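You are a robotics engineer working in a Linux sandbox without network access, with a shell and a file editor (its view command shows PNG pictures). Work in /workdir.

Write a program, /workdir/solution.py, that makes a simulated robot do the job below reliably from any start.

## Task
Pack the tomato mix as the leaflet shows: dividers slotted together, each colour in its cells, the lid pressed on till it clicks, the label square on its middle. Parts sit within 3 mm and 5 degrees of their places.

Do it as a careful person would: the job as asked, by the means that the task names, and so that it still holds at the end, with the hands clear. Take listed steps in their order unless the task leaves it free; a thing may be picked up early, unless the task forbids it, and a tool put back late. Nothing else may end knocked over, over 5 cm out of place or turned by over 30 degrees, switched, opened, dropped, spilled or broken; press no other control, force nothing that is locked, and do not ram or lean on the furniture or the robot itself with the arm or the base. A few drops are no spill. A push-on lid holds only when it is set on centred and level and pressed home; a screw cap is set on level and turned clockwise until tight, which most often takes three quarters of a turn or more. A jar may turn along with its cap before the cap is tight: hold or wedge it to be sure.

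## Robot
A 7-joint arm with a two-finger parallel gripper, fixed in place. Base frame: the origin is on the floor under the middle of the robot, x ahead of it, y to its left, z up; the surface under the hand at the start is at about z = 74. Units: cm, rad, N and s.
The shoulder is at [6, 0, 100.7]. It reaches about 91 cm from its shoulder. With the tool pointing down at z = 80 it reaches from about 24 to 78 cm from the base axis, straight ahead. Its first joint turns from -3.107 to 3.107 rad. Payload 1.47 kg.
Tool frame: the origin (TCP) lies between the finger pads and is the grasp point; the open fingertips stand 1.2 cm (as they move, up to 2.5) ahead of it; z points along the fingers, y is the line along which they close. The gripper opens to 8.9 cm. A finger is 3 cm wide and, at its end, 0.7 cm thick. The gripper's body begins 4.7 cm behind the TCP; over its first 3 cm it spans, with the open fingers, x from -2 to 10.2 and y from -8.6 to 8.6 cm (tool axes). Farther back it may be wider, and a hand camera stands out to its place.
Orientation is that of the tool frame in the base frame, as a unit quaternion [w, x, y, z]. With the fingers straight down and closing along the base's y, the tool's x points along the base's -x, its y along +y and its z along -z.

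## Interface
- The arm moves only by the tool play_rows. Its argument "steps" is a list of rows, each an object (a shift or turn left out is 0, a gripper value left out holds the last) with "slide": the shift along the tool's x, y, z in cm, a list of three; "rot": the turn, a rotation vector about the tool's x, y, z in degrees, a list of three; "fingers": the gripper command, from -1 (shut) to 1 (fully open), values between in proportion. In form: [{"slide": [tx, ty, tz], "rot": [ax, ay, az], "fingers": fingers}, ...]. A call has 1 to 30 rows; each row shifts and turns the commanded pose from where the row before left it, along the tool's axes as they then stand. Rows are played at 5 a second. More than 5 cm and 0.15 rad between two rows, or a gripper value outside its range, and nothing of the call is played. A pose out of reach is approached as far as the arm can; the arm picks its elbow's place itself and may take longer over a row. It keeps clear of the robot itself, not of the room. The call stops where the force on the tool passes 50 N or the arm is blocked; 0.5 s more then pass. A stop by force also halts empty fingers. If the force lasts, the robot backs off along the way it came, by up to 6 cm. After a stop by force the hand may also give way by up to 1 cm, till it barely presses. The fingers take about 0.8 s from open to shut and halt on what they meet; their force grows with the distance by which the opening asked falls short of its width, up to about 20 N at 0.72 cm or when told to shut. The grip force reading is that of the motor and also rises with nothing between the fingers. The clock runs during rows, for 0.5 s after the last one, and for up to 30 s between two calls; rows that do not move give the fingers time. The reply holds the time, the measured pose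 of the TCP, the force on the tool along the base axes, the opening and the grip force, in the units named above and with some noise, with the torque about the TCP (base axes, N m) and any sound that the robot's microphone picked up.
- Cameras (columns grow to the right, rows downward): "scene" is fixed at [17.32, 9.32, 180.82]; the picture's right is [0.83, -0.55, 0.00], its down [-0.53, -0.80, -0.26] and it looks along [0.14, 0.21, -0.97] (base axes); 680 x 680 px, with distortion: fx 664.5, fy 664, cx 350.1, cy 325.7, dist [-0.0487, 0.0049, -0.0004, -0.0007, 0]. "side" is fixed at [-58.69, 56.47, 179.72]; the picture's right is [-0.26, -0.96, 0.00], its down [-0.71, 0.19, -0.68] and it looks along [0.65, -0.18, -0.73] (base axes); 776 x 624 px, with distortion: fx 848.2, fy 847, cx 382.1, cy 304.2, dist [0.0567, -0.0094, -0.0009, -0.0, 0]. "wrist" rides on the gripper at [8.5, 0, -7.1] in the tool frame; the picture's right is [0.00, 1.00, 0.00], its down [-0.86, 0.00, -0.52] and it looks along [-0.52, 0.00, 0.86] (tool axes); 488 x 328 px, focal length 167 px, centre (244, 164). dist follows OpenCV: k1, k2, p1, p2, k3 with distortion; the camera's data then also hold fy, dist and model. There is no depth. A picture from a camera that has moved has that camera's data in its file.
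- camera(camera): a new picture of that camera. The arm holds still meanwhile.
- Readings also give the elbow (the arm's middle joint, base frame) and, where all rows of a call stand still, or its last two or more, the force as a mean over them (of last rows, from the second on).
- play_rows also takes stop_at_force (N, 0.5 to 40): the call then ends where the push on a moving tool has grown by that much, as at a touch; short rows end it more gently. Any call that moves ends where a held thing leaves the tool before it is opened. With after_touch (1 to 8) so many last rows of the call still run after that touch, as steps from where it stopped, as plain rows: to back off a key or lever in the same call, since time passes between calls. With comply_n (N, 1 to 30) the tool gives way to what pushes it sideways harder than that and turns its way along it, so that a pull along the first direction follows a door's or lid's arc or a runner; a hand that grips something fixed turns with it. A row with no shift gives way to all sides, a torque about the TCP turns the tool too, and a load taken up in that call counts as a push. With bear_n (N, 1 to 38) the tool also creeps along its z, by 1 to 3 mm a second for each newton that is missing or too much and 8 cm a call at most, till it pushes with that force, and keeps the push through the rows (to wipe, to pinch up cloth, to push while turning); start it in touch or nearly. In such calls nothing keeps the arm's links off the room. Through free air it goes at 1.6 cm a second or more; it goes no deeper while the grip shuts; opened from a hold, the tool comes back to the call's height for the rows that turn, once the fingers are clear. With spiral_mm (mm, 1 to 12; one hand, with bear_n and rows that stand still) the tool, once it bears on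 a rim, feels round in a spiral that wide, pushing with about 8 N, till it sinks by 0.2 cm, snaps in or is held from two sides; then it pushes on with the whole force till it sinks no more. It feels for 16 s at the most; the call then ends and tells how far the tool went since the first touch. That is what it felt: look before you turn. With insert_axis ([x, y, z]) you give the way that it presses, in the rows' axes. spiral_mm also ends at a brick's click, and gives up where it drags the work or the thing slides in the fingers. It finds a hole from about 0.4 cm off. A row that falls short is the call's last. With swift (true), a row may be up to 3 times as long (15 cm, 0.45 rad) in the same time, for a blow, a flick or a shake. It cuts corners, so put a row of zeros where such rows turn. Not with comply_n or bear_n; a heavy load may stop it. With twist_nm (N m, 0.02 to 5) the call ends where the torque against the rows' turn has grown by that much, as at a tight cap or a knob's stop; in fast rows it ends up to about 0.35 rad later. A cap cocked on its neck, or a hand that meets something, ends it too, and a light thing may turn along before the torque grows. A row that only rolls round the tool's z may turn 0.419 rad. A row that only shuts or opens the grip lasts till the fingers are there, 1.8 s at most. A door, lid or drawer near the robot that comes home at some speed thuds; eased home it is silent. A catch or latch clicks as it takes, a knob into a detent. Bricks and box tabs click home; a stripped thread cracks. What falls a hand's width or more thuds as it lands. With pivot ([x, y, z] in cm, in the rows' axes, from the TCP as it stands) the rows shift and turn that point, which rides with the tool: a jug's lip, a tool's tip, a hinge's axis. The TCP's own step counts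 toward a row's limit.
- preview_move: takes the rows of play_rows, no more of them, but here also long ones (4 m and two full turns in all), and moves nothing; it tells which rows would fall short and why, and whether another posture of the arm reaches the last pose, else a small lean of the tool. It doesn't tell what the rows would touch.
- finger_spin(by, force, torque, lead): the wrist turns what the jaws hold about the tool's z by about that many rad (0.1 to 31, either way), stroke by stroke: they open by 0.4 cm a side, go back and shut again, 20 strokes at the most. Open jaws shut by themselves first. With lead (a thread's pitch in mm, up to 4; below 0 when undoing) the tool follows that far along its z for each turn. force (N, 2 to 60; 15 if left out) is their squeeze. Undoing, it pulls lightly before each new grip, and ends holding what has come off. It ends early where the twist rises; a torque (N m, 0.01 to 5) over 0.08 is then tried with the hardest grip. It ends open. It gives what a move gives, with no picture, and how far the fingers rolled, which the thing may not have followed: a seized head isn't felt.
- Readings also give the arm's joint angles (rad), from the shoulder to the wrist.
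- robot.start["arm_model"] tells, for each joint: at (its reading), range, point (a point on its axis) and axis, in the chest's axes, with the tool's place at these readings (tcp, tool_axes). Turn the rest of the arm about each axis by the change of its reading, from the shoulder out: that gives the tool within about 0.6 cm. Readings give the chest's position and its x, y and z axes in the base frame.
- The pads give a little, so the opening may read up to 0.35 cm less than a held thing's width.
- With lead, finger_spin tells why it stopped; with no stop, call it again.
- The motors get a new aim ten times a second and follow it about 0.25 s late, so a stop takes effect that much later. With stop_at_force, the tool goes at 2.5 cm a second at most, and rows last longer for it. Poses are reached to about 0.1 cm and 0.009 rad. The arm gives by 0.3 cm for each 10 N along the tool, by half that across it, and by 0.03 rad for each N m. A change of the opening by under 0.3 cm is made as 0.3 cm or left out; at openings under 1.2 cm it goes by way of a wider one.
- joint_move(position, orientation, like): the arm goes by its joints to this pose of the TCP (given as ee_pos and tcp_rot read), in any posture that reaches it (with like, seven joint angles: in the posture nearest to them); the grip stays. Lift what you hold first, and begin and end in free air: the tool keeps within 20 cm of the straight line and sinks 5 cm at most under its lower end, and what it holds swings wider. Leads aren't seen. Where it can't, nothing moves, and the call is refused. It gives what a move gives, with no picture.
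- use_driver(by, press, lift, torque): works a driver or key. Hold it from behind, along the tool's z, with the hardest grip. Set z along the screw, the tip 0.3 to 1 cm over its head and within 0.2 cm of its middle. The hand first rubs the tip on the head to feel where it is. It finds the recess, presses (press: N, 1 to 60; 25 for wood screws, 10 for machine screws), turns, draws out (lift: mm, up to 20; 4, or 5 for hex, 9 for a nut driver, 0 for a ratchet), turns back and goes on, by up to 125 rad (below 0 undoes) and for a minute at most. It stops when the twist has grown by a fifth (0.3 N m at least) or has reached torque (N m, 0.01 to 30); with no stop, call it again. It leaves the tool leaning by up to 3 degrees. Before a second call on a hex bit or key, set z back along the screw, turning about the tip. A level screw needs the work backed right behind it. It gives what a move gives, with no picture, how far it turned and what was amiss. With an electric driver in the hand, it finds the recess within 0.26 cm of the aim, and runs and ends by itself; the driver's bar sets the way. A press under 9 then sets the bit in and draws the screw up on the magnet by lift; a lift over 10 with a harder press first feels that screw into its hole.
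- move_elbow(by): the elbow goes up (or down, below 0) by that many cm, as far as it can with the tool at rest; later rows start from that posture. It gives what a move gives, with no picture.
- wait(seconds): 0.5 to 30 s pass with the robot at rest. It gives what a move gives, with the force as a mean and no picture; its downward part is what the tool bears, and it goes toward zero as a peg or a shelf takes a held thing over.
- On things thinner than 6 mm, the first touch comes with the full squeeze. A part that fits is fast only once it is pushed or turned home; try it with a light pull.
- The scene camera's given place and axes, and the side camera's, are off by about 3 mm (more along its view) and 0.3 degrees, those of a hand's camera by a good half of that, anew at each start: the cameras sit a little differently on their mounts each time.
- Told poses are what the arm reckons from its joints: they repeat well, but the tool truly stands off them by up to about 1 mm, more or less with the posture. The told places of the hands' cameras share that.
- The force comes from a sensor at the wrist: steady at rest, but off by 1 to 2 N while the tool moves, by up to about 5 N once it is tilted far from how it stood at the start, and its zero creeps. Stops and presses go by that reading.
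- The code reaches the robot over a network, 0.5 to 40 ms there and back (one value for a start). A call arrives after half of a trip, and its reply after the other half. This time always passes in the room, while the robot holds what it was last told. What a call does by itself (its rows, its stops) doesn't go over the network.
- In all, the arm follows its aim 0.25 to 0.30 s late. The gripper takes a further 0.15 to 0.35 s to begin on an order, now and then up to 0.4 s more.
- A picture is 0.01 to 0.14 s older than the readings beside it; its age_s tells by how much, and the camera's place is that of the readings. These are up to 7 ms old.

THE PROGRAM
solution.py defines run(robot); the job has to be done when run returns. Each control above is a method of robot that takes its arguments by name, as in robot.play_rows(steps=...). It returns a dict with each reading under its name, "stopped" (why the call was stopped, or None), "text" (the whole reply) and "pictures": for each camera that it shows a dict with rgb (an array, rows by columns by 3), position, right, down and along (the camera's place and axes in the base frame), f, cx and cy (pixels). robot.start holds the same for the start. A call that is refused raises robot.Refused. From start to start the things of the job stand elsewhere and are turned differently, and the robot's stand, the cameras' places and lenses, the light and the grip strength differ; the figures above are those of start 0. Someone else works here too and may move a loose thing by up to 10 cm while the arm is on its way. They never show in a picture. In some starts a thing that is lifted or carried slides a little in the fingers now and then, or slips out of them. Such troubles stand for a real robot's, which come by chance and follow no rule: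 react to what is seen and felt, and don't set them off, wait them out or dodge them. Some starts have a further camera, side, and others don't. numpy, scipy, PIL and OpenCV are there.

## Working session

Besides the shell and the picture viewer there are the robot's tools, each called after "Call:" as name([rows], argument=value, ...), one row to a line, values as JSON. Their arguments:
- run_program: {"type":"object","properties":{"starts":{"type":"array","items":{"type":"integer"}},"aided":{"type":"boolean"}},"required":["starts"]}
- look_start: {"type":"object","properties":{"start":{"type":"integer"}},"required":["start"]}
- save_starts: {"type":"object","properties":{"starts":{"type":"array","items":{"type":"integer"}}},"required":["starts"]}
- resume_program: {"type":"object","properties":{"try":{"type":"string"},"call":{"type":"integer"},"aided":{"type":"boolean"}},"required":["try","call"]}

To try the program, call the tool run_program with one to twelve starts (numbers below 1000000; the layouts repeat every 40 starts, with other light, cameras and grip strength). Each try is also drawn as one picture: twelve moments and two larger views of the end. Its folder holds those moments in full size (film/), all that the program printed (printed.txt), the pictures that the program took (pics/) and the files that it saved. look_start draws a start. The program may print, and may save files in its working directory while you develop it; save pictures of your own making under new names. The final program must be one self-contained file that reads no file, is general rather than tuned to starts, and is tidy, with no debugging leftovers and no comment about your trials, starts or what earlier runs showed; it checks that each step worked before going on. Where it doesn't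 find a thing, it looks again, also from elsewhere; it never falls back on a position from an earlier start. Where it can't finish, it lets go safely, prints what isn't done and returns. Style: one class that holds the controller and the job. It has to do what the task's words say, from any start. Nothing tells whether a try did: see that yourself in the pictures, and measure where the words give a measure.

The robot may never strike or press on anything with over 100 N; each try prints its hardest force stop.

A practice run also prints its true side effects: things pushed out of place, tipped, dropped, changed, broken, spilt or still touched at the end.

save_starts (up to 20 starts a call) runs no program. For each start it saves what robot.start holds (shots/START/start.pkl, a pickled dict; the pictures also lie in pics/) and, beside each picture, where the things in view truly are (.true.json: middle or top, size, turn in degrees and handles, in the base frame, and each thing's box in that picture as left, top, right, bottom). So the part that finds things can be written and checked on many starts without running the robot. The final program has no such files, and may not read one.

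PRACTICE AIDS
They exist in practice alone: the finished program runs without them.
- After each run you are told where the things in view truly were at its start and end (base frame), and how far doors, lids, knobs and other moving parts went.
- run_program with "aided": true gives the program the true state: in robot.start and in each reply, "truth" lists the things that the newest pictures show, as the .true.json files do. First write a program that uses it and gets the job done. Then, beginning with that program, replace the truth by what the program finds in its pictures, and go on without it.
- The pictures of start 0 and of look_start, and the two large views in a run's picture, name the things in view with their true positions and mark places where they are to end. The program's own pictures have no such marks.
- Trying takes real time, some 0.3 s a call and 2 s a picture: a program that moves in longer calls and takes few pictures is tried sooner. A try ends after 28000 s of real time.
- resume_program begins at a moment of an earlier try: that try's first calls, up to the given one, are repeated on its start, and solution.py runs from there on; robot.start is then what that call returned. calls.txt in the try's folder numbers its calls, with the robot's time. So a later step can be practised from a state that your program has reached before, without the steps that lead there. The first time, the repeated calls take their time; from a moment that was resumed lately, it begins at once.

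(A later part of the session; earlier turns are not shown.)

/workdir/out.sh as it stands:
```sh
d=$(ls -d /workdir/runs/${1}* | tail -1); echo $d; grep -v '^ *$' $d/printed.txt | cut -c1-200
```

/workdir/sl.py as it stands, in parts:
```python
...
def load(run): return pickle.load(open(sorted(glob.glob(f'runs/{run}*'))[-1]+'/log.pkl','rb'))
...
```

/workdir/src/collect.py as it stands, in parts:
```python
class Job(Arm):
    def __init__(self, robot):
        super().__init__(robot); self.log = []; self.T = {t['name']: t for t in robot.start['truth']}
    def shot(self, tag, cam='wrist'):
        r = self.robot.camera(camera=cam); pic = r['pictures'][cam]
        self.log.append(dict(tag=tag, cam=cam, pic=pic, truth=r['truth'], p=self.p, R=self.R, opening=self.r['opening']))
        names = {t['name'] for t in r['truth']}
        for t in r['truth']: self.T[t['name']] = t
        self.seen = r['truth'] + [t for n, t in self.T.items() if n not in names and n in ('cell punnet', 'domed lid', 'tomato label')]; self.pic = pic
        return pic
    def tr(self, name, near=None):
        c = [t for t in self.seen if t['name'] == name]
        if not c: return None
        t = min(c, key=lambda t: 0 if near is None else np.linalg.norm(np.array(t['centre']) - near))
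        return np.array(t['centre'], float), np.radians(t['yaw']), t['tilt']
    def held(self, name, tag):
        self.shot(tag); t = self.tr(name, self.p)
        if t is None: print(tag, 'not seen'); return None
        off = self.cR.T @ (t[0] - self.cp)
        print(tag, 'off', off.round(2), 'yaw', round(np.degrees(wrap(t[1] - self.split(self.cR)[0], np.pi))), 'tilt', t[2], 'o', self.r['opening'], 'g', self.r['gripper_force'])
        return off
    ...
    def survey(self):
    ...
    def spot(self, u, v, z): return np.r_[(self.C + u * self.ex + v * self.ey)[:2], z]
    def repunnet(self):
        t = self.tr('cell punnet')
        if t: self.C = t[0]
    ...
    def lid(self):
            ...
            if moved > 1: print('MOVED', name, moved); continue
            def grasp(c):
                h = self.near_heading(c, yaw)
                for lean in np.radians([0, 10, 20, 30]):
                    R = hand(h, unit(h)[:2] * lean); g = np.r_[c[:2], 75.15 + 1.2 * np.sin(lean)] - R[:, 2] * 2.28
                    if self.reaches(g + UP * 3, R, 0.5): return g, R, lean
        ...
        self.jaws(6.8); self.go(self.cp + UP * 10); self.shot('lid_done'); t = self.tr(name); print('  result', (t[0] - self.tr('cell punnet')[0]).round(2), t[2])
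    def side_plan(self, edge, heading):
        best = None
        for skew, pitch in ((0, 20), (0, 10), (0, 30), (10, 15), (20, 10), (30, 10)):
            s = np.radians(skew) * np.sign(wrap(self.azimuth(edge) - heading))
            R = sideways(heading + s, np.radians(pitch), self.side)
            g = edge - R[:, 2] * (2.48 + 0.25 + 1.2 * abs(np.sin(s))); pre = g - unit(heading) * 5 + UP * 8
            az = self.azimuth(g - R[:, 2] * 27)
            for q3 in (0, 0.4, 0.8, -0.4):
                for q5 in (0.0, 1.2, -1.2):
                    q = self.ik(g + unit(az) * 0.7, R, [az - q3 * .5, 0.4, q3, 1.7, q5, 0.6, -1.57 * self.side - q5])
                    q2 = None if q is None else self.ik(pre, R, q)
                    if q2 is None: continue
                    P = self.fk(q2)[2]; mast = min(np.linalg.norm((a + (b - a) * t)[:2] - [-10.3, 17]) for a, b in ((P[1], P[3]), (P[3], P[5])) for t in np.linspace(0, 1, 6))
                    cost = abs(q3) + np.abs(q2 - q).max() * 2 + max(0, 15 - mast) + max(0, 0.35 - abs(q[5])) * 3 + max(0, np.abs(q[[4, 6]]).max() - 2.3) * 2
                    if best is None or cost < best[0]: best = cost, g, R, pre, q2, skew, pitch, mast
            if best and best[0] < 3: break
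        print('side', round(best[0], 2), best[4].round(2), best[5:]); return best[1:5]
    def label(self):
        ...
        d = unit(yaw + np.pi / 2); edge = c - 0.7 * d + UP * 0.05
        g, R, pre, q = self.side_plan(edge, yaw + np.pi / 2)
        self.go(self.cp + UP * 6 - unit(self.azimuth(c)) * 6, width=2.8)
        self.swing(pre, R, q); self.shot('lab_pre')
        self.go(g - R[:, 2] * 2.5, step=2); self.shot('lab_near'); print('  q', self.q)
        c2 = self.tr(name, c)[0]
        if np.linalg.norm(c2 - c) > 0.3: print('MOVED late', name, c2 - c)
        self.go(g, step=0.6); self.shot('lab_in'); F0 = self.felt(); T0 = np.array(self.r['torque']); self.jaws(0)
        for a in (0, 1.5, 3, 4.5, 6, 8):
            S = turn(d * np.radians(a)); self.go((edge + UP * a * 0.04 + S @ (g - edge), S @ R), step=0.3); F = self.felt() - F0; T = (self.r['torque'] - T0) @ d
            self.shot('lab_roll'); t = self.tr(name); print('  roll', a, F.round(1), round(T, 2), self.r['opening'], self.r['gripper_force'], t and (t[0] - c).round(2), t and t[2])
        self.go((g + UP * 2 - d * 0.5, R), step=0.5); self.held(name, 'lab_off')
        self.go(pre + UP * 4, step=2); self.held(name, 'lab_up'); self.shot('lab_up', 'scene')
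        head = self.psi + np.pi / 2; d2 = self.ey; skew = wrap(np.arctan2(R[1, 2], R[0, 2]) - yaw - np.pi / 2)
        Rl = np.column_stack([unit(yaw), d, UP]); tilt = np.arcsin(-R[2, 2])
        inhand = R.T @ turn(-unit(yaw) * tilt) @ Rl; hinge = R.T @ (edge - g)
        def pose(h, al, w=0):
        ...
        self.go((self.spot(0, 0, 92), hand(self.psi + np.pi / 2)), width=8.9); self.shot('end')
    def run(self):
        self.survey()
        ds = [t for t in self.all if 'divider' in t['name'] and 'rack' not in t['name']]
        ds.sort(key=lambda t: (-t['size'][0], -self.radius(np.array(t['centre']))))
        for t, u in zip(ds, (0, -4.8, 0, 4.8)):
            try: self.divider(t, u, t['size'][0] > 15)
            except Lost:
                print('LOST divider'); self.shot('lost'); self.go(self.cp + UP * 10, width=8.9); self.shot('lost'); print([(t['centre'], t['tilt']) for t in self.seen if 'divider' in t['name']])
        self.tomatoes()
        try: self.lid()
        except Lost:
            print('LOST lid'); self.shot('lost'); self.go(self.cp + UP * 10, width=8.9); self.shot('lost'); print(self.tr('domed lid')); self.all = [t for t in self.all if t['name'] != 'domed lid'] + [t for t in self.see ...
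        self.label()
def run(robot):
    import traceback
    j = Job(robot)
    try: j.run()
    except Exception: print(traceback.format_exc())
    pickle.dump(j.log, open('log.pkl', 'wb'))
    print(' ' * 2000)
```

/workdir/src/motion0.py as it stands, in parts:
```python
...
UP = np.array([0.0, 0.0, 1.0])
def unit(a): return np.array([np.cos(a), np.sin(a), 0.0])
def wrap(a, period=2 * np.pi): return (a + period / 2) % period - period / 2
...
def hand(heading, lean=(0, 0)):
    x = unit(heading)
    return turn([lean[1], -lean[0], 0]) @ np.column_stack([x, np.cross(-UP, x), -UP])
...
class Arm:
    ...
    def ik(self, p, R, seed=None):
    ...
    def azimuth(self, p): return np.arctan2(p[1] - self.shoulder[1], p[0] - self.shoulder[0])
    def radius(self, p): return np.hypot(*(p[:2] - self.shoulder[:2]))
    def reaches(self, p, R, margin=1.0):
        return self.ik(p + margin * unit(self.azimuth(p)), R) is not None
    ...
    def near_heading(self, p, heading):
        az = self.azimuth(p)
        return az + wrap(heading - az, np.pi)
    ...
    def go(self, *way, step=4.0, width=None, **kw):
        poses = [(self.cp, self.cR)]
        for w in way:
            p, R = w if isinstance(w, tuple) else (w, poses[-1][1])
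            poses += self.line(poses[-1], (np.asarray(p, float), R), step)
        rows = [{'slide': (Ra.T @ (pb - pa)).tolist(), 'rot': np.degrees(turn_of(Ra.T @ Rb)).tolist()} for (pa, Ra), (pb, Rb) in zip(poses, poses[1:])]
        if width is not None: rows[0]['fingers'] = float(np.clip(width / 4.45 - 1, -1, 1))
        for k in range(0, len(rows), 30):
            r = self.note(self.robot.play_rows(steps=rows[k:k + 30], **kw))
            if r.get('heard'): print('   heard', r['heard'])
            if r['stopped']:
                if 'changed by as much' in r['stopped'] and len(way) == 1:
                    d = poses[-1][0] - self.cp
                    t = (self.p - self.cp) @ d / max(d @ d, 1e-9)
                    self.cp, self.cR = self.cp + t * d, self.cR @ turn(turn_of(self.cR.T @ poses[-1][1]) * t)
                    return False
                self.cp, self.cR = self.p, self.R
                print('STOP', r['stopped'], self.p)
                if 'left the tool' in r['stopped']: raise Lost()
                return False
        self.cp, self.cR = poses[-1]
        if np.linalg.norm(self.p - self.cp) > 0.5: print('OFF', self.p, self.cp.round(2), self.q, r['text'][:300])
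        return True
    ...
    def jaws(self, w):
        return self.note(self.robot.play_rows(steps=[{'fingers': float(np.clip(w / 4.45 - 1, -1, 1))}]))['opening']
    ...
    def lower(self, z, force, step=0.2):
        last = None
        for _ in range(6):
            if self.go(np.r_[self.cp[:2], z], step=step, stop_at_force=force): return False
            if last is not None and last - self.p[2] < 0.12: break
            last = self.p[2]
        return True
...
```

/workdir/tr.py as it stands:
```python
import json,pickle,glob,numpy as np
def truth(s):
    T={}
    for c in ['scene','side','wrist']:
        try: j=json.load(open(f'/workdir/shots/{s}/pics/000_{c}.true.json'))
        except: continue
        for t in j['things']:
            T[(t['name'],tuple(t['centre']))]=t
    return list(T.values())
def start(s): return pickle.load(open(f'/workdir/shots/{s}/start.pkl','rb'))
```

View /workdir/v/a.png

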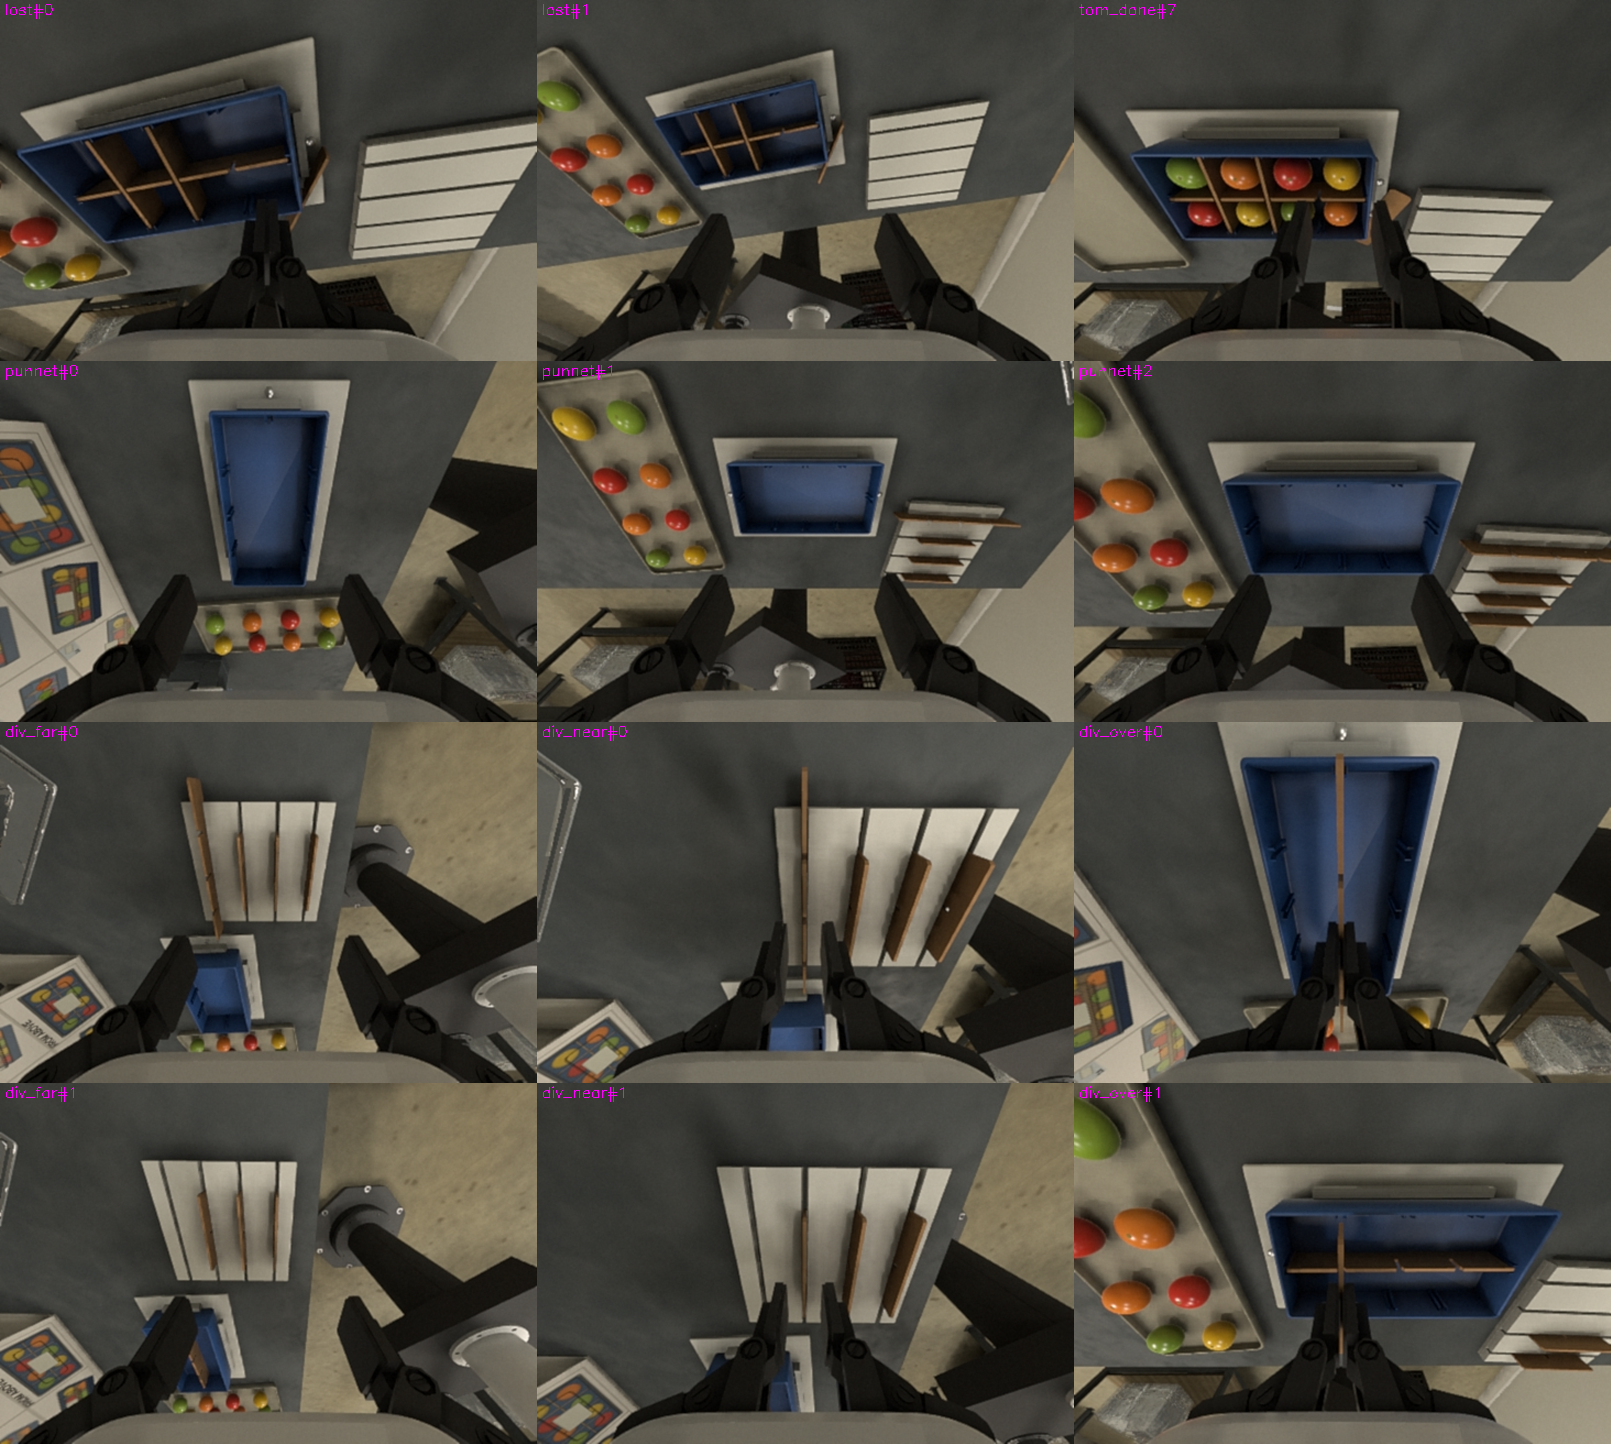

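```bash
cd /workdir; cat > t1.py <<'EOF'
import sys; sys.path.insert(0,'src')
from motion0 import *
from tr import *
for s in range(40):
    T={t['name']:t for t in truth(s)}
    class R: start=start(s)
    a=Arm(R); c=np.array(T['domed lid']['centre']); yaw=np.radians(T['domed lid']['yaw'])
    if a.radius(c)<70: continue
    h=a.near_heading(c,yaw); rel=wrap(h-a.azimuth(c))
    opts=sorted(((l/10+o*0.8+k/5,l,o,k) for l in (0,10,20,30,38,45,50) for o in (0,2,4,5) for k in (0,10,20,28,35)))
    for cost,l,o,k in opts:
        hh=h-np.sign(rel)*np.radians(k); L=np.radians(l); Rm=hand(hh,unit(hh)[:2]*L)
        g=np.r_[(c-unit(h)*o+unit(hh)*np.sin(L))[:2],75.0+1.2*np.sin(L)]-Rm[:,2]*2.28
        if a.reaches(g+UP*1.5,Rm,0.4): break
    else: l=None
    print(s,'r %.1f rel %.0f'%(a.radius(c),np.degrees(rel)),'lean',l,'off',o,'skew',k)
for l in (0,10,20,30,40,50,60,70):
    Rm=hand(0,[np.radians(l),0]); print(l,max(r for r in np.arange(68,95,.25) if a.ik(np.array([6+r,0,78]),Rm) is not None))
EOF
python3 t1.py; grep -n camera runs/020_start18/calls.txt | tail -22 | tr '\n' ' '
```

```text
0 r 70.6 rel -65 lean 0 off 0 skew 0
1 r 75.5 rel -55 lean 20 off 0 skew 0
7 r 76.5 rel -76 lean 38 off 0 skew 10
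8 r 86.9 rel 18 lean 50 off 0 skew 0
14 r 85.0 rel -43 lean 45 off 0 skew 10
17 r 78.0 rel -56 lean 30 off 0 skew 0
18 r 85.4 rel 66 lean 50 off 0 skew 35
20 r 81.2 rel 13 lean 30 off 0 skew 0
23 r 70.8 rel -74 lean 0 off 0 skew 0
25 r 72.3 rel -76 lean 10 off 0 skew 0
26 r 71.8 rel -86 lean 0 off 0 skew 0
27 r 74.3 rel 53 lean 10 off 0 skew 0
28 r 78.9 rel 46 lean 30 off 0 skew 0
31 r 84.6 rel 10 lean 38 off 0 skew 0
34 r 85.2 rel -28 lean 45 off 0 skew 0
35 r 73.0 rel -48 lean 10 off 0 skew 0
38 r 70.5 rel -79 lean 0 off 0 skew 0
39 r 71.4 rel -35 lean 0 off 0 skew 0
0 72.5
10 76.5
20 80.25
30 83.5
40 86.0
50 87.25
60 87.75
70 87.0
186:186 219.3 s camera 189:189 221.6 s camera 192:192 224.2 s camera 194:194 227.3 s camera 201:201 235.4 s camera 203:203 237.4 s camera 206:206 239.7 s camera 209:209 242.5 s camera 211:211 245.3 s camera 218:218 253.9 s camera 220:220 256.0 s camera 227:227 266.3 s camera 230:230 272.7 s camera 233:233 275.5 s camera 235:235 276.6 s camera 242:242 286.7 s camera 245:245 292.5 s camera 248:248 295.1 s camera 250:250 296.2 s camera 257:257 305.9 s camera 260:260 310.9 s camera 263:263 313.7 s camera 
```

```bash
cd /workdir; python3 - <<'EOF'
s=open('src/collect.py').read()
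a=s.index("            def grasp(c):"); b=s.index("    def side_plan")
s=s[:a]+'''            break
        h = self.near_heading(c, yaw); rel = wrap(h - self.azimuth(c))
        opts = sorted(((l / 10 + o * 0.8 + (k / 10) ** 2, l, o, k) for l in (0, 10, 20, 30, 38, 45, 50) for o in (0, 2, 4) for k in (0, 10, 20, 28, 35)))
        for cost, l, o, k in opts:
            hh = h - np.sign(rel) * np.radians(k); lean = np.radians(l); R = hand(hh, unit(hh)[:2] * lean)
            g = np.r_[(c - unit(h) * o + unit(hh) * np.sin(lean))[:2], 75.1 + 1.1 * np.sin(lean)] - R[:, 2] * 2.28
            if self.reaches(g + UP * 1.5, R, 0.4): break
        print('lid r', round(self.radius(c), 1), 'lean', l, 'off', o, 'skew', k); back = -unit(self.azimuth(c)) * (l > 0)
        self.go((g + UP * 4 + back * 2, R), width=6.8 + 2.1 * min(1, k / 25)); self.shot('lid_near')
        c2 = self.tr(name, c)[0]
        if np.linalg.norm(c2 - c) > 0.3: print('MOVED late', name, c2 - c); self.all = self.seen; self.go(self.cp + UP * 6); return self.lid()
        self.go(g + UP * 1.5, step=2)
        if self.lower(g[2], 4, 0.4): print('touch at pick', (self.p - g).round(2))
        self.jaws(0); self.held(name, 'lid_grip')
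        self.go(self.cp + UP * 1.5, self.cp + UP * 3 + back * 2, step=1.0); off = self.held(name, 'lid_up')
        t = self.tr(name); dy = wrap(t[1] - hh, np.pi)
        opts = [hand(self.psi + a - dy, unit(self.psi + a - dy)[:2] * lean) for a in (0, np.pi)]
        qs = [self.ik(self.spot(0, 0, 82) - R2 @ off, R2) for R2 in opts]; print(qs)
        R2 = opts[int(np.argmin([9 if q is None else abs(q[6]) for q in qs]))]
        self.go(self.cp + UP * 4.5 + back * 2); self.go((self.spot(0, 0, 82) - R2 @ off, R2), step=3); off = self.held(name, 'lid_over'); self.repunnet(); print(self.q)
        self.go(self.spot(0, 0, 80.2) - R2 @ off, step=1); self.held(name, 'lid_low')
        self.lower(self.cp[2] - 2, 3); print('  touch', self.p); self.held(name, 'lid_touch'); print(self.tr(name), self.tr('cell punnet'))
        if l <= 20:
            self.go(self.cp - UP * 2, step=0.1, stop_at_force=22); print('  pressed', self.p); self.held(name, 'lid_pressed')
        self.jaws(6.8); self.go(self.cp + UP * 6); self.shot('lid_rest'); print(self.tr(name), self.tr('cell punnet'))
        if l > 20:
            self.go((self.spot(0, 0, 85), hand(self.near_heading(self.C, self.psi))), width=2); self.lower(81, 3, 0.3); print('  touch', self.p)
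            self.go(self.cp - UP * 2, step=0.1, stop_at_force=22); print('  pressed', self.p); self.go(self.cp + UP * 2)
        self.go(self.cp + UP * 6, width=8.9); self.shot('lid_done'); t = self.tr(name); print('  result', (t[0] - self.tr('cell punnet')[0]).round(2), t[2])
'''+s[b:]
s=s.replace("""    def run(self):
        self.survey()""","""    def run(self):
        if self.robot.start['t'] > 5:
            for l in pickle.load(open('/workdir/runs/020_start18/log.pkl', 'rb'))[:8]:
                for t in l['truth']: self.T[t['name']] = t
            self.all = self.seen = list(self.T.values()); self.C, self.psi, _ = self.tr('cell punnet'); self.ex, self.ey = unit(self.psi), unit(self.psi + np.pi / 2)
            self.lid(); return self.label()
        self.survey()""")
s=s.replace("for t in robot.start['truth']}","for t in robot.start.get('truth', [])}")
open('src/collect.py','w').write(s)
EOF
cat src/motion0.py src/collect.py > solution.py
```

```text
(no output)
```

Call:
resume_program(try="020_start18", call=219, aided=true)

```text
start 18: the program ran to its end; ended at 348 s after 84 calls; force stops 0; side effects: none; picture: runs/021_start18/film.png
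truly, at the start (base frame, cm): long divider middle [62.3, 18.2, 76.1], turned -48.0 degrees; short divider middle [53.4, 10.2, 76.1], turned -48.0 degrees; short divider middle [56.4, 12.9, 76.1], turned -48.0 degrees; short divider middle [59.3, 15.6, 76.1], turned -48.0 degrees; cocktail tomato middle [31.1, 49.2, 76.0], turned -129.0 degrees; cocktail tomato middle [34.4, 64.0, 76.0], turned -82.0 degrees; cocktail tomato middle [21.5, 48.2, 76.0], turned -35.0 degrees; cocktail tomato middle [35.4, 54.4, 76.0], turned 12.0 degrees; cocktail tomato middle [39.7, 59.7, 76.0], turned 59.0 degrees; cocktail tomato middle [25.8, 53.5, 76.0], turned 106.0 degrees; cocktail tomato middle [30.1, 58.7, 76.0], turned 153.0 degrees; cocktail tomato middle [26.7, 43.9, 76.0], turned -160.0 degrees; tomato label middle [27.6, 70.8, 81.0], turned -39.0 degrees; domed lid middle [85.3, 31.7, 75.0], turned -92.0 degrees; pulp tray middle [30.6, 53.9, 74.7], turned -39.0 degrees; cell punnet middle [48.1, 37.5, 76.6], turned -45.0 degrees
truly, at the end (base frame, cm): long divider middle [48.3, 37.5, 76.5], turned -45.0 degrees; short divider middle [52.5, 25.2, 74.7], turned 16.0 degrees; short divider middle [48.2, 37.5, 76.5], turned 45.0 degrees; short divider middle [44.8, 40.9, 76.5], turned 45.0 degrees; cocktail tomato middle [41.3, 41.0, 76.6], turned -145.0 degrees; cocktail tomato middle [44.8, 37.4, 76.6], turned -99.0 degrees; cocktail tomato middle [48.2, 34.1, 76.6], turned -63.0 degrees; cocktail tomato middle [48.3, 40.8, 76.6], turned -4.0 degrees; cocktail tomato middle [45.0, 44.3, 76.6], turned 47.0 degrees; cocktail tomato middle [51.5, 30.8, 76.6], turned 82.0 degrees; cocktail tomato middle [51.7, 37.4, 76.6], turned 128.0 degrees; cocktail tomato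 middle [55.0, 34.1, 76.6], turned -175.0 degrees; tomato label middle [48.4, 37.6, 80.8], turned -45.0 degrees; domed lid middle [49.9, 38.6, 79.5], turned -51.0 degrees; cell punnet middle [48.2, 37.4, 76.6], turned -45.0 degrees; pulp tray middle [30.6, 53.9, 74.7], turned -39.0 degrees
 0 o 2.0 g 0.3
OFF [47.78 37.   83.39] [47.54 36.74 82.73] [ 0.752  0.56  -0.028  1.637  0.005  1.107 -1.635] t: 344.1
ee_pos: [47.78, 37.0, 83.39]
tcp_rot: [-0.031, 0.38, 0.921, -0.075]
ft_force: [1.2, 2.1, 8.6]
torque: [0.1, -0.11, -0.01]
opening: 1.84
gripper_force: 1.1
joint angles: [0.752, 0.56, -0.028, 1.637, 0.005, 1.107, -1.635]
elbow: [20.72, 13.61, 122.7]
joints allow a turn about the tool's z of:
lab_slid off [0.07 1.89 1.63] yaw 0 tilt 0 o 1.84 g 1.1
  result -0.35 -1.77 80.8 6.0 5
```

```bash
cd /workdir; sh out.sh
```

```text
/workdir/runs/021_start18
lid r 85.4 lean 50 off 2 skew 28
lid_grip off [ 0.37 -0.53  4.19] yaw 15 tilt 0 o 4.88 g 20.2
lid_up off [-0.06 -0.54  4.45] yaw 13 tilt 0 o 4.81 g 18.3
[array([ 1.07868357e+00,  7.85650232e-01, -2.49759356e-04,  1.38305891e+00,
       -7.28033072e-01,  1.52358085e+00,  2.34051672e+00]), array([ 3.69023063e-01,  5.94806890e-01,  2.39534264e-04,  1.72045584e+00,
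        9.21983429e-01,  1.23499613e+00, -2.27032422e+00])]
lid_over off [-0.14 -0.73  4.36] yaw 13 tilt 0 o 4.75 g 18.5
[-0.599  1.253  1.309  1.775 -0.37   0.967 -1.48 ]
lid_low off [-0.31 -0.48  4.31] yaw 9 tilt 2 o 5.44 g 21.1
  touch [50.58 34.95 82.65]
lid_touch off [-0.19 -0.48  4.2 ] yaw 9 tilt 2 o 5.44 g 21.6
(array([48.5, 37.4, 79.8]), np.float64(-0.8552113334772214), 2) (array([48.2, 37.4, 76.6]), np.float64(-0.7853981633974483), 0)
(array([48.6, 37.5, 79.6]), np.float64(-0.8552113334772214), 0) (array([48.2, 37.4, 76.6]), np.float64(-0.7853981633974483), 0)
  touch [48.2  37.34 83.2 ]
  pressed [48.39 37.43 83.18]
  result [0.6 0.1 2.9] 4
side 0.63 [ 1.61  0.75 -0.    1.92  0.93 -0.89 -1.97] (0, 20, np.float64(15.604605329160341))
  q [ 1.599  0.97  -0.037  1.761  0.841 -0.901 -1.871]
  roll 0 [-0.6 -2.6  0. ] 0.07 0.04 18.3 [0.  0.  0.3] 0
  roll 1.5 [ 0.2  0.2 -0.1] 0.02 0.04 18.2 [0.  0.  0.4] 5
  roll 3 [-0.  -0.1 -0.4] 0.01 0.04 17.7 [0.  0.1 0.5] 5
  roll 4.5 [ 0.3  0.1 -0.2] 0.0 0.04 17.2 [0.  0.1 0.5] 4
  roll 6 [ 0.2 -0.2 -0.1] 0.02 0.04 17.4 [0.  0.1 0.6] 7
  roll 8 [-0.1  0.  -0.3] 0.0 0.04 18.0 [0.  0.1 0.7] 8
lab_off off [0.06 0.08 3.38] yaw -1 tilt 20 o 0.04 g 18.0
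lab_up off [ 0.03 -0.01  3.43] yaw -1 tilt 21 o 0.04 g 17.3
lab_over off [ 0.   -0.    3.39] yaw 0 tilt 65 o 0.04 g 17.4
lab_low off [0.   0.25 3.4 ] yaw 0 tilt 61 o 0.04 g 17.5
lab_laid off [0.   1.55 1.53] yaw 0 tilt 0 o 0.04 g 17.5
lab_open off [-0.    0.83  1.21] yaw 0 tilt 2 o 1.93 g 0.1
  press [0.2 1.1 1.6]
lab_press off [0.07 0.83 0.75] yaw 0 tilt 0 o 2.0 g 0.3
OFF [47.78 37.   83.39] [47.54 36.74 82.73] [ 0.752  0.56  -0.028  1.637  0.005  1.107 -1.635] t: 344.1
ee_pos: [47.78, 37.0, 83.39]
tcp_rot: [-0.031, 0.38, 0.921, -0.075]
ft_force: [1.2, 2.1, 8.6]
torque: [0.1, -0.11, -0.01]
opening: 1.84
gripper_force: 1.1
joint angles: [0.752, 0.56, -0.028, 1.637, 0.005, 1.107, -1.635]
elbow: [20.72, 13.61, 122.7]
joints allow a turn about the tool's z of:
lab_slid off [0.07 1.89 1.63] yaw 0 tilt 0 o 1.84 g 1.1
  result -0.35 -1.77 80.8 6.0 5
```

```bash
cd /workdir; python3 - <<'EOF'
s=open('src/collect.py').read()
a=s.index("        t = self.tr(name); dy = wrap"); b=s.index("    def side_plan")
s=s[:a]+'''        t = self.tr(name); dy = wrap(t[1] - hh, np.pi)
        if l > 20 or k:
            a = self.psi + np.pi / 2 - dy; R2 = hand(a, unit(a)[:2] * lean)
            self.go(self.cp + UP * 4.5 + back * 2); self.go((self.spot(0, 0, 81.5) - R2 @ off, R2), step=3); off = self.held(name, 'lid_cross')
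            self.lower(self.cp[2] - 3, 2.5, 0.3); print('  touch', self.p); self.jaws(8.9); self.go(self.cp + UP * 6)
            self.go((self.spot(0, 0, 91), hand(self.psi + np.pi / 2))); self.shot('lid_staged'); c, yaw, tl = self.tr(name); print('staged', (c - self.spot(0, 0, 78.6)).round(2), np.degrees(wrap(yaw - self.psi, np.pi)).round(), tl)
            hh = self.near_heading(c, yaw); self.go((c + UP * 5, hand(hh)), width=7.2); self.lower(c[2] + 2.4, 4, 0.4); self.jaws(0); self.held(name, 'lid_grip')
            self.go(self.cp + UP * 3, step=1); off = self.held(name, 'lid_up'); lean = 0; dy = wrap(self.tr(name)[1] - hh, np.pi)
        else: self.go(self.cp + UP * 4.5 + back * 2)
        opts = [hand(self.psi + a - dy, unit(self.psi + a - dy)[:2] * lean) for a in (0, np.pi)]
        qs = [self.ik(self.spot(0, 0, 82) - R2 @ off, R2) for R2 in opts]
        R2 = opts[int(np.argmin([9 if q is None else abs(q[6]) for q in qs]))]
        self.go((self.spot(0, 0, 82) - R2 @ off, R2), step=3); off = self.held(name, 'lid_over'); self.repunnet(); print(self.q)
        self.go(self.spot(0, 0, 80.2) - R2 @ off, step=1); off = self.held(name, 'lid_low'); self.go(self.spot(0, 0, 80.1) - R2 @ off)
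        self.lower(self.cp[2] - 2, 3); print('  touch', self.p); self.held(name, 'lid_touch'); print(self.tr(name)[0], self.tr('cell punnet')[0])
        self.go(self.cp - UP * 2, step=0.1, stop_at_force=22); print('  pressed', self.p); self.held(name, 'lid_pressed')
        self.jaws(6.8)
        self.go(self.cp + UP * 10, width=8.9); self.shot('lid_done'); t = self.tr(name); print('  result', (t[0] - self.tr('cell punnet')[0]).round(2), t[2])
'''+s[b:]
s=s.replace("print(tag, 'off', off.round(2)","if tag[4:] in ('up', 'over', 'low', 'grip'): print(tag, 'off', off.round(2)")
s=s.replace("for a in (0, 1.5, 3, 4.5, 6, 8):","for a in (0, 1.5, 3, 5):")
open('src/collect.py','w').write(s)
s=open('src/motion0.py').read()
s=s.replace("self.q, r['text'][:300])","self.q)")
open('src/motion0.py','w').write(s)
EOF
cat src/motion0.py src/collect.py > solution.py
```

```text
(no output)
```

Call:
run_program(starts=[5,8,31,38], aided=true)

```text
start 5: the program ran to its end; ended at 325 s after 297 calls; force stops 0; side effects: none; picture: runs/022_start5/film.png
truly, at the start (base frame, cm): long divider middle [50.5, 16.7, 76.1], turned -64.0 degrees; short divider middle [39.7, 11.4, 76.1], turned -64.0 degrees; short divider middle [43.3, 13.2, 76.1], turned -64.0 degrees; short divider middle [46.9, 14.9, 76.1], turned -64.0 degrees; cocktail tomato middle [22.9, 53.0, 76.0], turned -145.0 degrees; cocktail tomato middle [30.1, 66.4, 76.0], turned -98.0 degrees; cocktail tomato middle [13.4, 54.7, 76.0], turned -51.0 degrees; cocktail tomato middle [28.4, 56.9, 76.0], turned -4.0 degrees; cocktail tomato middle [34.0, 60.8, 76.0], turned 43.0 degrees; cocktail tomato middle [19.0, 58.6, 76.0], turned 90.0 degrees; cocktail tomato middle [24.6, 62.5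, 76.0], turned 137.0 degrees; cocktail tomato middle [17.3, 49.1, 76.0], turned -176.0 degrees; tomato label middle [0.0, 61.7, 81.0], turned -56.0 degrees; domed lid middle [63.1, 29.9, 75.0], turned -35.0 degrees; narrow label dispenser middle [4.8, 64.9, 77.6], turned -56.0 degrees; pulp tray middle [23.7, 57.8, 74.7], turned -55.0 degrees
truly, at the end (base frame, cm): long divider middle [33.9, 37.3, 76.5], turned -45.0 degrees; short divider middle [37.3, 33.9, 76.5], turned 45.0 degrees; short divider middle [33.9, 37.3, 76.5], turned 45.0 degrees; short divider middle [30.5, 40.7, 76.5], turned 45.0 degrees; cocktail tomato middle [27.2, 40.8, 76.6], turned -168.0 degrees; cocktail tomato middle [30.5, 37.4, 76.6], turned -132.0 degrees; cocktail tomato middle [34.0, 33.9, 76.6], turned -91.0 degrees; cocktail tomato middle [33.9, 40.8, 76.6], turned -26.0 degrees; cocktail tomato middle [30.6, 44.2, 76.6], turned 20.0 degrees; cocktail tomato middle [37.1, 30.7, 76.6], turned 55.0 degrees; cocktail tomato middle [37.3, 37.3, 76.6], turned 112.0 degrees; cocktail tomato middle [40.6, 33.9, 76.6], turned 156.0 degrees; tomato label middle [34.0, 37.3, 80.1], turned -45.0 degrees; domed lid middle [33.9, 37.3, 79.0], turned 135.0 degrees; cell punnet middle [33.9, 37.3, 76.6], turned -45.0 degrees; pulp tray middle [23.7, 57.8, 74.7], turned -55.0 degrees
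714  1.803 -1.606  1.464  0.803]
  roll 0 [-2.3  0.9  0.4] 0.05 0.03 17.4 [0.1 0.  0.4] 0
  roll 1.5 [-3.1  2.   0.7] -0.31 0.07 16.7 [0.1 0.  0.4] 0
  roll 3 [ 0.2 -0.3  0.7] 0.0 0.03 16.8 [0.1 0.  0.4] 8
  roll 5 [-0.  -0.1  1. ] -0.02 0.03 17.0 [0.1 0.  0.5] 7
lab_up off [-0.11  0.04  3.49] yaw -1 tilt 30 o 0.03 g 16.5
lab_over off [ 0.   -0.05  3.48] yaw -1 tilt 66 o 0.03 g 17.1
lab_low off [-0.07 -0.06  3.58] yaw -1 tilt 66 o 0.03 g 16.8
  press [0.5 1.  4.3]
  result 0.07 0.07 80.1 0.0 0

start 8: the program ran to its end; ended at 362 s after 311 calls; force stops 0; side effects: none; picture: runs/022_start8/film.png
truly, at the start (base frame, cm): long divider middle [75.7, 12.4, 76.1], turned -64.0 degrees; short divider middle [64.9, 7.1, 76.1], turned -64.0 degrees; short divider middle [68.5, 8.9, 76.1], turned -64.0 degrees; short divider middle [72.1, 10.6, 76.1], turned -64.0 degrees; cocktail tomato middle [36.2, 45.0, 76.0], turned -135.0 degrees; cocktail tomato middle [41.0, 59.5, 76.0], turned -88.0 degrees; cocktail tomato middle [26.6, 44.9, 76.0], turned -41.0 degrees; cocktail tomato middle [41.0, 49.8, 76.0], turned 6.0 degrees; cocktail tomato middle [45.8, 54.7, 76.0], turned 53.0 degrees; cocktail tomato middle [31.4, 49.8, 76.0], turned 100.0 degrees; cocktail tomato middle [36.2, 54.6, 76.0], turned 147.0 degrees; cocktail tomato middle [31.5, 40.2, 76.0], turned -166.0 degrees; tomato label middle [35.7, 69.8, 81.0], turned -35.0 degrees; domed lid middle [89.4, 24.4, 75.0], turned -146.0 degrees; pulp tray middle [36.2, 49.8, 74.7], turned -45.0 degrees
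truly, at the end (base frame, cm): long divider middle [55.2, 37.3, 76.5], turned -45.0 degrees; short divider middle [58.6, 33.9, 76.5], turned 45.0 degrees; short divider middle [55.1, 37.3, 76.5], turned 45.0 degrees; short divider middle [51.7, 40.8, 76.5], turned 45.0 degrees; cocktail tomato middle [48.4, 40.8, 76.6], turned -145.0 degrees; cocktail tomato middle [51.7, 37.4, 76.6], turned -98.0 degrees; cocktail tomato middle [55.1, 34.0, 76.6], turned -65.0 degrees; cocktail tomato middle [55.1, 40.9, 76.6], turned -2.0 degrees; cocktail tomato middle [51.8, 44.2, 76.6], turned 45.0 degrees; cocktail tomato middle [58.5, 30.5, 76.6], turned 82.0 degrees; cocktail tomato middle [58.5, 37.4, 76.6], turned 130.0 degrees; cocktail tomato middle [61.8, 34.0, 76.6], turned -176.0 degrees; tomato label middle [55.3, 37.3, 80.0], turned -45.0 degrees; domed lid middle [55.2, 37.3, 79.0], turned 135.0 degrees; cell punnet middle [55.2, 37.3, 76.6], turned -45.0 degrees; pulp tray middle [36.2, 49.8, 74.7], turned -45.0 degrees
28  1.84   0.454 -0.888 -1.712]
  roll 0 [ 0.1 -0.2  0. ] 0.06 0.05 23.9 [0.  0.  0.3] 0
  roll 1.5 [ 0.1 -0.2  0.3] -0.01 0.05 24.2 [0.1 0.  0.3] 1
  roll 3 [-0.7  0.2 -0.1] -0.01 0.05 23.5 [0.1 0.  0.4] 3
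  roll 5 [-0.1  0.4  0.2] -0.04 0.05 23.7 [0.1 0.  0.5] 8
lab_up off [-0.06  0.2   3.44] yaw 0 tilt 9 o 0.05 g 23.7
lab_over off [-0.07  0.02  3.51] yaw 0 tilt 66 o 0.05 g 23.5
lab_low off [-0.07 -0.06  3.58] yaw 0 tilt 66 o 0.05 g 24.6
  press [-0.4  0.3  4.3]
  result 0.07 0.07 80.0 0.0 0

start 31: the program ran to its end; ended at 337 s after 296 calls; force stops 0; side effects: mix punnet tipped; mix punnet on the floor; mix long on the floor; mix short on the floor; mix short on the floor; mix red on the floor; picture: runs/022_start31/film.png
truly, at the start (base frame, cm): long divider middle [26.5, -60.2, 76.1], turned -132.0 degrees; short divider middle [17.6, -52.2, 76.1], turned -132.0 degrees; short divider middle [20.6, -54.9, 76.1], turned -132.0 degrees; short divider middle [23.5, -57.6, 76.1], turned -132.0 degrees; cocktail tomato middle [58.3, -24.6, 76.0], turned 140.0 degrees; cocktail tomato middle [73.1, -28.0, 76.0], turned -173.0 degrees; cocktail tomato middle [57.4, -15.0, 76.0], turned -126.0 degrees; cocktail tomato middle [63.6, -28.9, 76.0], turned -79.0 degrees; cocktail tomato middle [68.8, -33.2, 76.0], turned -32.0 degrees; cocktail tomato middle [62.7, -19.3, 76.0], turned 15.0 degrees; cocktail tomato middle [67.9, -23.7, 76.0], turned 62.0 degrees; cocktail tomato middle [53.1, -20.3, 76.0], turned 109.0 degrees; tomato label middle [86.2, -20.1, 81.0], turned -163.0 degrees; domed lid middle [32.8, -80.2, 75.0], turned -62.0 degrees; pulp tray middle [63.1, -24.1, 74.7], turned -130.0 degrees; cell punnet middle [48.1, -44.5, 76.6], turned -135.0 degrees
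truly, at the end (base frame, cm): long divider middle [23.8, 12.6, 4.9], turned -132.0 degrees; short divider middle [20.6, 8.6, 4.7], turned 140.0 degrees; short divider middle [22.6, 10.5, 0.4], turned 130.0 degrees; short divider middle [23.1, 11.6, 0.1], turned 130.0 degrees; cocktail tomato middle [16.2, 35.5, 1.7], turned -54.0 degrees; cocktail tomato middle [-2.6, 37.7, 1.7], turned 166.0 degrees; cocktail tomato middle [56.4, -14.9, 75.7], turned -119.0 degrees; cocktail tomato middle [61.1, -16.8, 76.1], turned -127.0 degrees; cocktail tomato middle [65.3, -13.6, 75.7], turned -45.0 degrees; cocktail tomato middle [63.1, -19.7, 75.6], turned 11.0 degrees; cocktail tomato middle [58.6, -21.5, 76.0], turned 37.0 degrees; cocktail tomato middle [55.1, -24.7, 76.0], turned 92.0 degrees; tomato label middle [59.5, -18.9, 79.2], turned -132.0 degrees; domed lid middle [58.6, -18.1, 78.1], turned 45.0 degrees; pulp tray middle [63.1, -24.2, 74.7], turned -129.0 degrees; narrow label dispenser middle [87.9, -25.5, 77.6], turned -163.0 degrees
0.063  0.993 -1.543  1.044  0.565]
  roll 0 [ 0.  -0.1  0.1] -0.0 0.03 23.6 [0.  0.  0.3] 9
  roll 1.5 [-0.2  0.  -0.1] 0.0 0.03 23.7 [0.  0.  0.3] 6
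  roll 3 [-0.  -0.2 -0.1] 0.02 0.03 24.0 [0.  0.  0.4] 4
  roll 5 [-0.1 -0.2 -0.1] 0.01 0.03 23.9 [0.1 0.  0.5] 3
lab_up off [-0.1   0.35  3.66] yaw -10 tilt 3 o 0.03 g 23.5
lab_over off [-0.13  0.29  3.62] yaw -4 tilt 55 o 0.03 g 23.8
lab_low off [0.   0.22 3.71] yaw -3 tilt 57 o 0.03 g 23.6
  press [-0.3 -0.1 -0.1]
  result -0.07 1.2 79.2 3.0 3

start 38: the program ran to its end; ended at 335 s after 296 calls; force stops 0; side effects: mix green broken; picture: runs/022_start38/film.png
truly, at the start (base frame, cm): long divider middle [58.7, 22.3, 76.1], turned -72.0 degrees; short divider middle [47.3, 18.7, 76.1], turned -72.0 degrees; short divider middle [51.1, 19.9, 76.1], turned -72.0 degrees; short divider middle [54.9, 21.1, 76.1], turned -72.0 degrees; cocktail tomato middle [20.9, 60.1, 76.0], turned -131.0 degrees; cocktail tomato middle [24.8, 74.8, 76.0], turned -84.0 degrees; cocktail tomato middle [11.3, 59.4, 76.0], turned -37.0 degrees; cocktail tomato middle [25.4, 65.2, 76.0], turned 10.0 degrees; cocktail tomato middle [29.9, 70.3, 76.0], turned 57.0 degrees; cocktail tomato middle [15.8, 64.5, 76.0], turned 104.0 degrees; cocktail tomato middle [20.3, 69.7, 76.0], turned 151.0 degrees; cocktail tomato middle [16.4, 54.9, 76.0], turned -162.0 degrees; tomato label middle [13.0, 77.5, 81.0], turned -43.0 degrees; domed lid middle [66.9, 35.5, 75.0], turned -49.0 degrees; divider rack middle [53.0, 20.5, 74.7], turned -72.0 degrees; cell punnet middle [33.9, 44.6, 76.6], turned -45.0 degrees
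truly, at the end (base frame, cm): long divider middle [38.9, 62.0, 76.7], turned 152.0 degrees; short divider middle [43.2, 59.8, 76.3], turned -118.0 degrees; short divider middle [38.9, 62.0, 76.7], turned -118.0 degrees; short divider middle [34.7, 64.3, 77.1], turned -118.0 degrees; cocktail tomato middle [31.9, 63.2, 77.5], turned -146.0 degrees; cocktail tomato middle [35.4, 55.7, 75.7], turned -96.0 degrees; cocktail tomato middle [27.0, 68.7, 76.0], turned -127.0 degrees; cocktail tomato middle [25.3, 65.0, 76.0], turned 10.0 degrees; cocktail tomato middle [30.1, 70.6, 75.7], turned 61.0 degrees; cocktail tomato middle [44.4, 55.9, 76.3], turned 157.0 degrees; cocktail tomato middle [42.4, 62.3, 76.6], turned 119.0 degrees; cocktail tomato middle [46.4, 60.3, 76.3], turned 153.0 degrees; tomato label middle [38.8, 62.0, 81.0], turned -45.0 degrees; domed lid middle [39.4, 62.4, 79.8], turned 135.0 degrees; cell punnet middle [38.9, 62.1, 76.8], turned -28.0 degrees; leaflet middle [55.8, 73.2, 87.3], turned -45.0 degrees
 62.87 82.73] [ 1.044  1.255  0.14   0.438 -0.105  1.52  -1.255]
OFF [38.98 62.13 83.34] [39.47 62.87 82.28] [ 1.04   1.244  0.141  0.459 -0.105  1.508 -1.255]
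  press [ 0.1 -0.2  3.3]
OFF [38.07 61.19 83.56] [38.34 61.74 82.73] [ 1.011  1.038  0.157  0.831 -0.112  1.333 -1.229]
OFF [37.41 60.48 88.69] [38.34 61.74 88.73] [ 1.016  0.984  0.164  0.78  -0.112  1.456 -1.227]
  result -0.07 -0.64 81.0 0.0 5
OFF [37.9  60.91 92.04] [39.  62.4 92. ] [ 1.152  0.757 -0.091  1.108  0.037  1.187  0.291]
```

```bash
cd /workdir; for r in 022 023 024 025; do sh out.sh $r | grep -v 'tom_up\|div_grip\|lid_grip' | sed 's/ g [0-9.]*$//; s/  */ /g' | tr '\n' '~' | sed 's/~ / /g; s/~div_over/ >/g; s/~div_up/ ^/g' | tr '~' '\n'; done
```

```text
/workdir/runs/022_start8
long divider r 70.8 lean 0 ^ off [0. 0. 2.48] yaw 0 tilt 0 o 0.24 > off [-0.07 0.07 2.38] yaw 0 tilt 0 o 0.24 down True [55.13 37.48 78.97] result 0.0 0.0 0.0 0
short divider r 67.0 lean 0 ^ off [0. 0. 2.98] yaw 0 tilt 0 o 0.24 > off [-0.07 -0.08 2.98] yaw 0 tilt 0 o 0.24 down True [51.78 40.93 80.45] result -0.08 -0.07 0.0 0
short divider r 63.1 lean 0 ^ off [0. 0. 2.98] yaw 0 tilt 0 o 0.24 > off [-0. -0.14 2.98] yaw 0 tilt 0 o 0.24 down True [55.19 37.5 80.45] result 0.0 0.0 0.0 0
short divider r 59.3 lean 0 ^ off [0. 0. 3.08] yaw 0 tilt 0 o 0.24 > off [-0. -0.13 2.98] yaw 0 tilt 0 o 0.24 down True [58.55 34.1 80.46] result -0.2 -0.07 0.0 0
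tom_over off [ 0.07 -0.08 2.28] yaw -10 tilt 1 o 3.36 tomato 0 lean 0 z 80.38 result -0.01 -0.0 76.6 0
tom_over off [ 0.04 -0.04 2.28] yaw 35 tilt 0 o 3.29 tomato 1 lean 0 z 80.27 result 0.14 -0.0 76.6 0
tom_over off [0.16 0.03 2.28] yaw 73 tilt 0 o 3.29 tomato 2 lean 0 z 80.45 result -0.14 -0.0 76.6 0
tom_over off [ 0.25 -0.05 2.28] yaw 36 tilt 0 o 3.29 tomato 3 lean 0 z 80.46 result -0.06 -0.07 76.6 0
tom_over off [ 0.03 -0.01 2.18] yaw 0 tilt 1 o 3.29 tomato 4 lean 0 z 80.95 result -0.15 0.0 76.6 0
tom_over off [ 0.1 -0.07 2.28] yaw -48 tilt 1 o 3.41 tomato 5 lean 0 z 80.39 result -0.15 0.0 76.6 0
tom_over off [ 0.11 -0.06 2.28] yaw 86 tilt 1 o 3.41 tomato 6 lean 0 z 80.33 result -0.07 0.07 76.6 0
tom_over off [ 0.06 -0.08 2.38] yaw -43 tilt 1 o 3.36 tomato 7 lean 0 z 80.43 result 0.01 0.0 76.6 0
lid r 86.9 lean 50 off 0 skew 0
lid_up off [-1.21 -0.15 2.62] yaw 0 tilt 0 o 4.27 touch [54.35 36.59 82.19]
staged [-0.1 -0.2 1. ] -90.0 0
lid_up off [-0. -0.14 2.4 ] yaw 0 tilt 0 o 5.21
lid_over off [0. 0.14 2.3 ] yaw 0 tilt 0 o 5.21
[ 0.693 0.613 -0.051 1.546 0.035 0.977 1.414]
lid_low off [0.07 0.07 2.3 ] yaw 0 tilt 0 o 5.21 touch [55.28 37.54 81.39]
[55.4 37.5 79.1] [55.4 37.5 76.6] heard snap pressed [55.26 37.57 81.29] result [0. 0. 2.4] 0
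side 0.68 [ 1.37 0.7 -0. 2.03 0.52 -0.85 -1.78] (0, 20, np.float64(19.41119031627296)) q [ 1.356 0.948 -0.028 1.84 0.454 -0.888 -1.712] roll 0 [ 0.1 -0.2 0. ] 0.06 0.05 23.9 [0. 0. 0.3] 0 roll 1.5 [ 0.1 -0.2 0.3] -0.01 0.05 24.2 [0.1 0. 0.3] 1 roll 3 [-0.7 0.2 -0.1] -0.01 0.05 23.5 [0.1 0. 0.4] 3 roll 5 [-0.1 0.4 0.2] -0.04 0.05 23.7 [0.1 0. 0.5] 8
lab_up off [-0.06 0.2 3.44] yaw 0 tilt 9 o 0.05
lab_over off [-0.07 0.02 3.51] yaw 0 tilt 66 o 0.05
lab_low off [-0.07 -0.06 3.58] yaw 0 tilt 66 o 0.05 press [-0.4 0.3 4.3] result 0.07 0.07 80.0 0.0 0


ls: cannot access '/workdir/runs/023*': No such file or directory
grep: /printed.txt: No such file or directory
ls: cannot access '/workdir/runs/024*': No such file or directory
grep: /printed.txt: No such file or directory
ls: cannot access '/workdir/runs/025*': No such file or directory
grep: /printed.txt: No such file or directory
```

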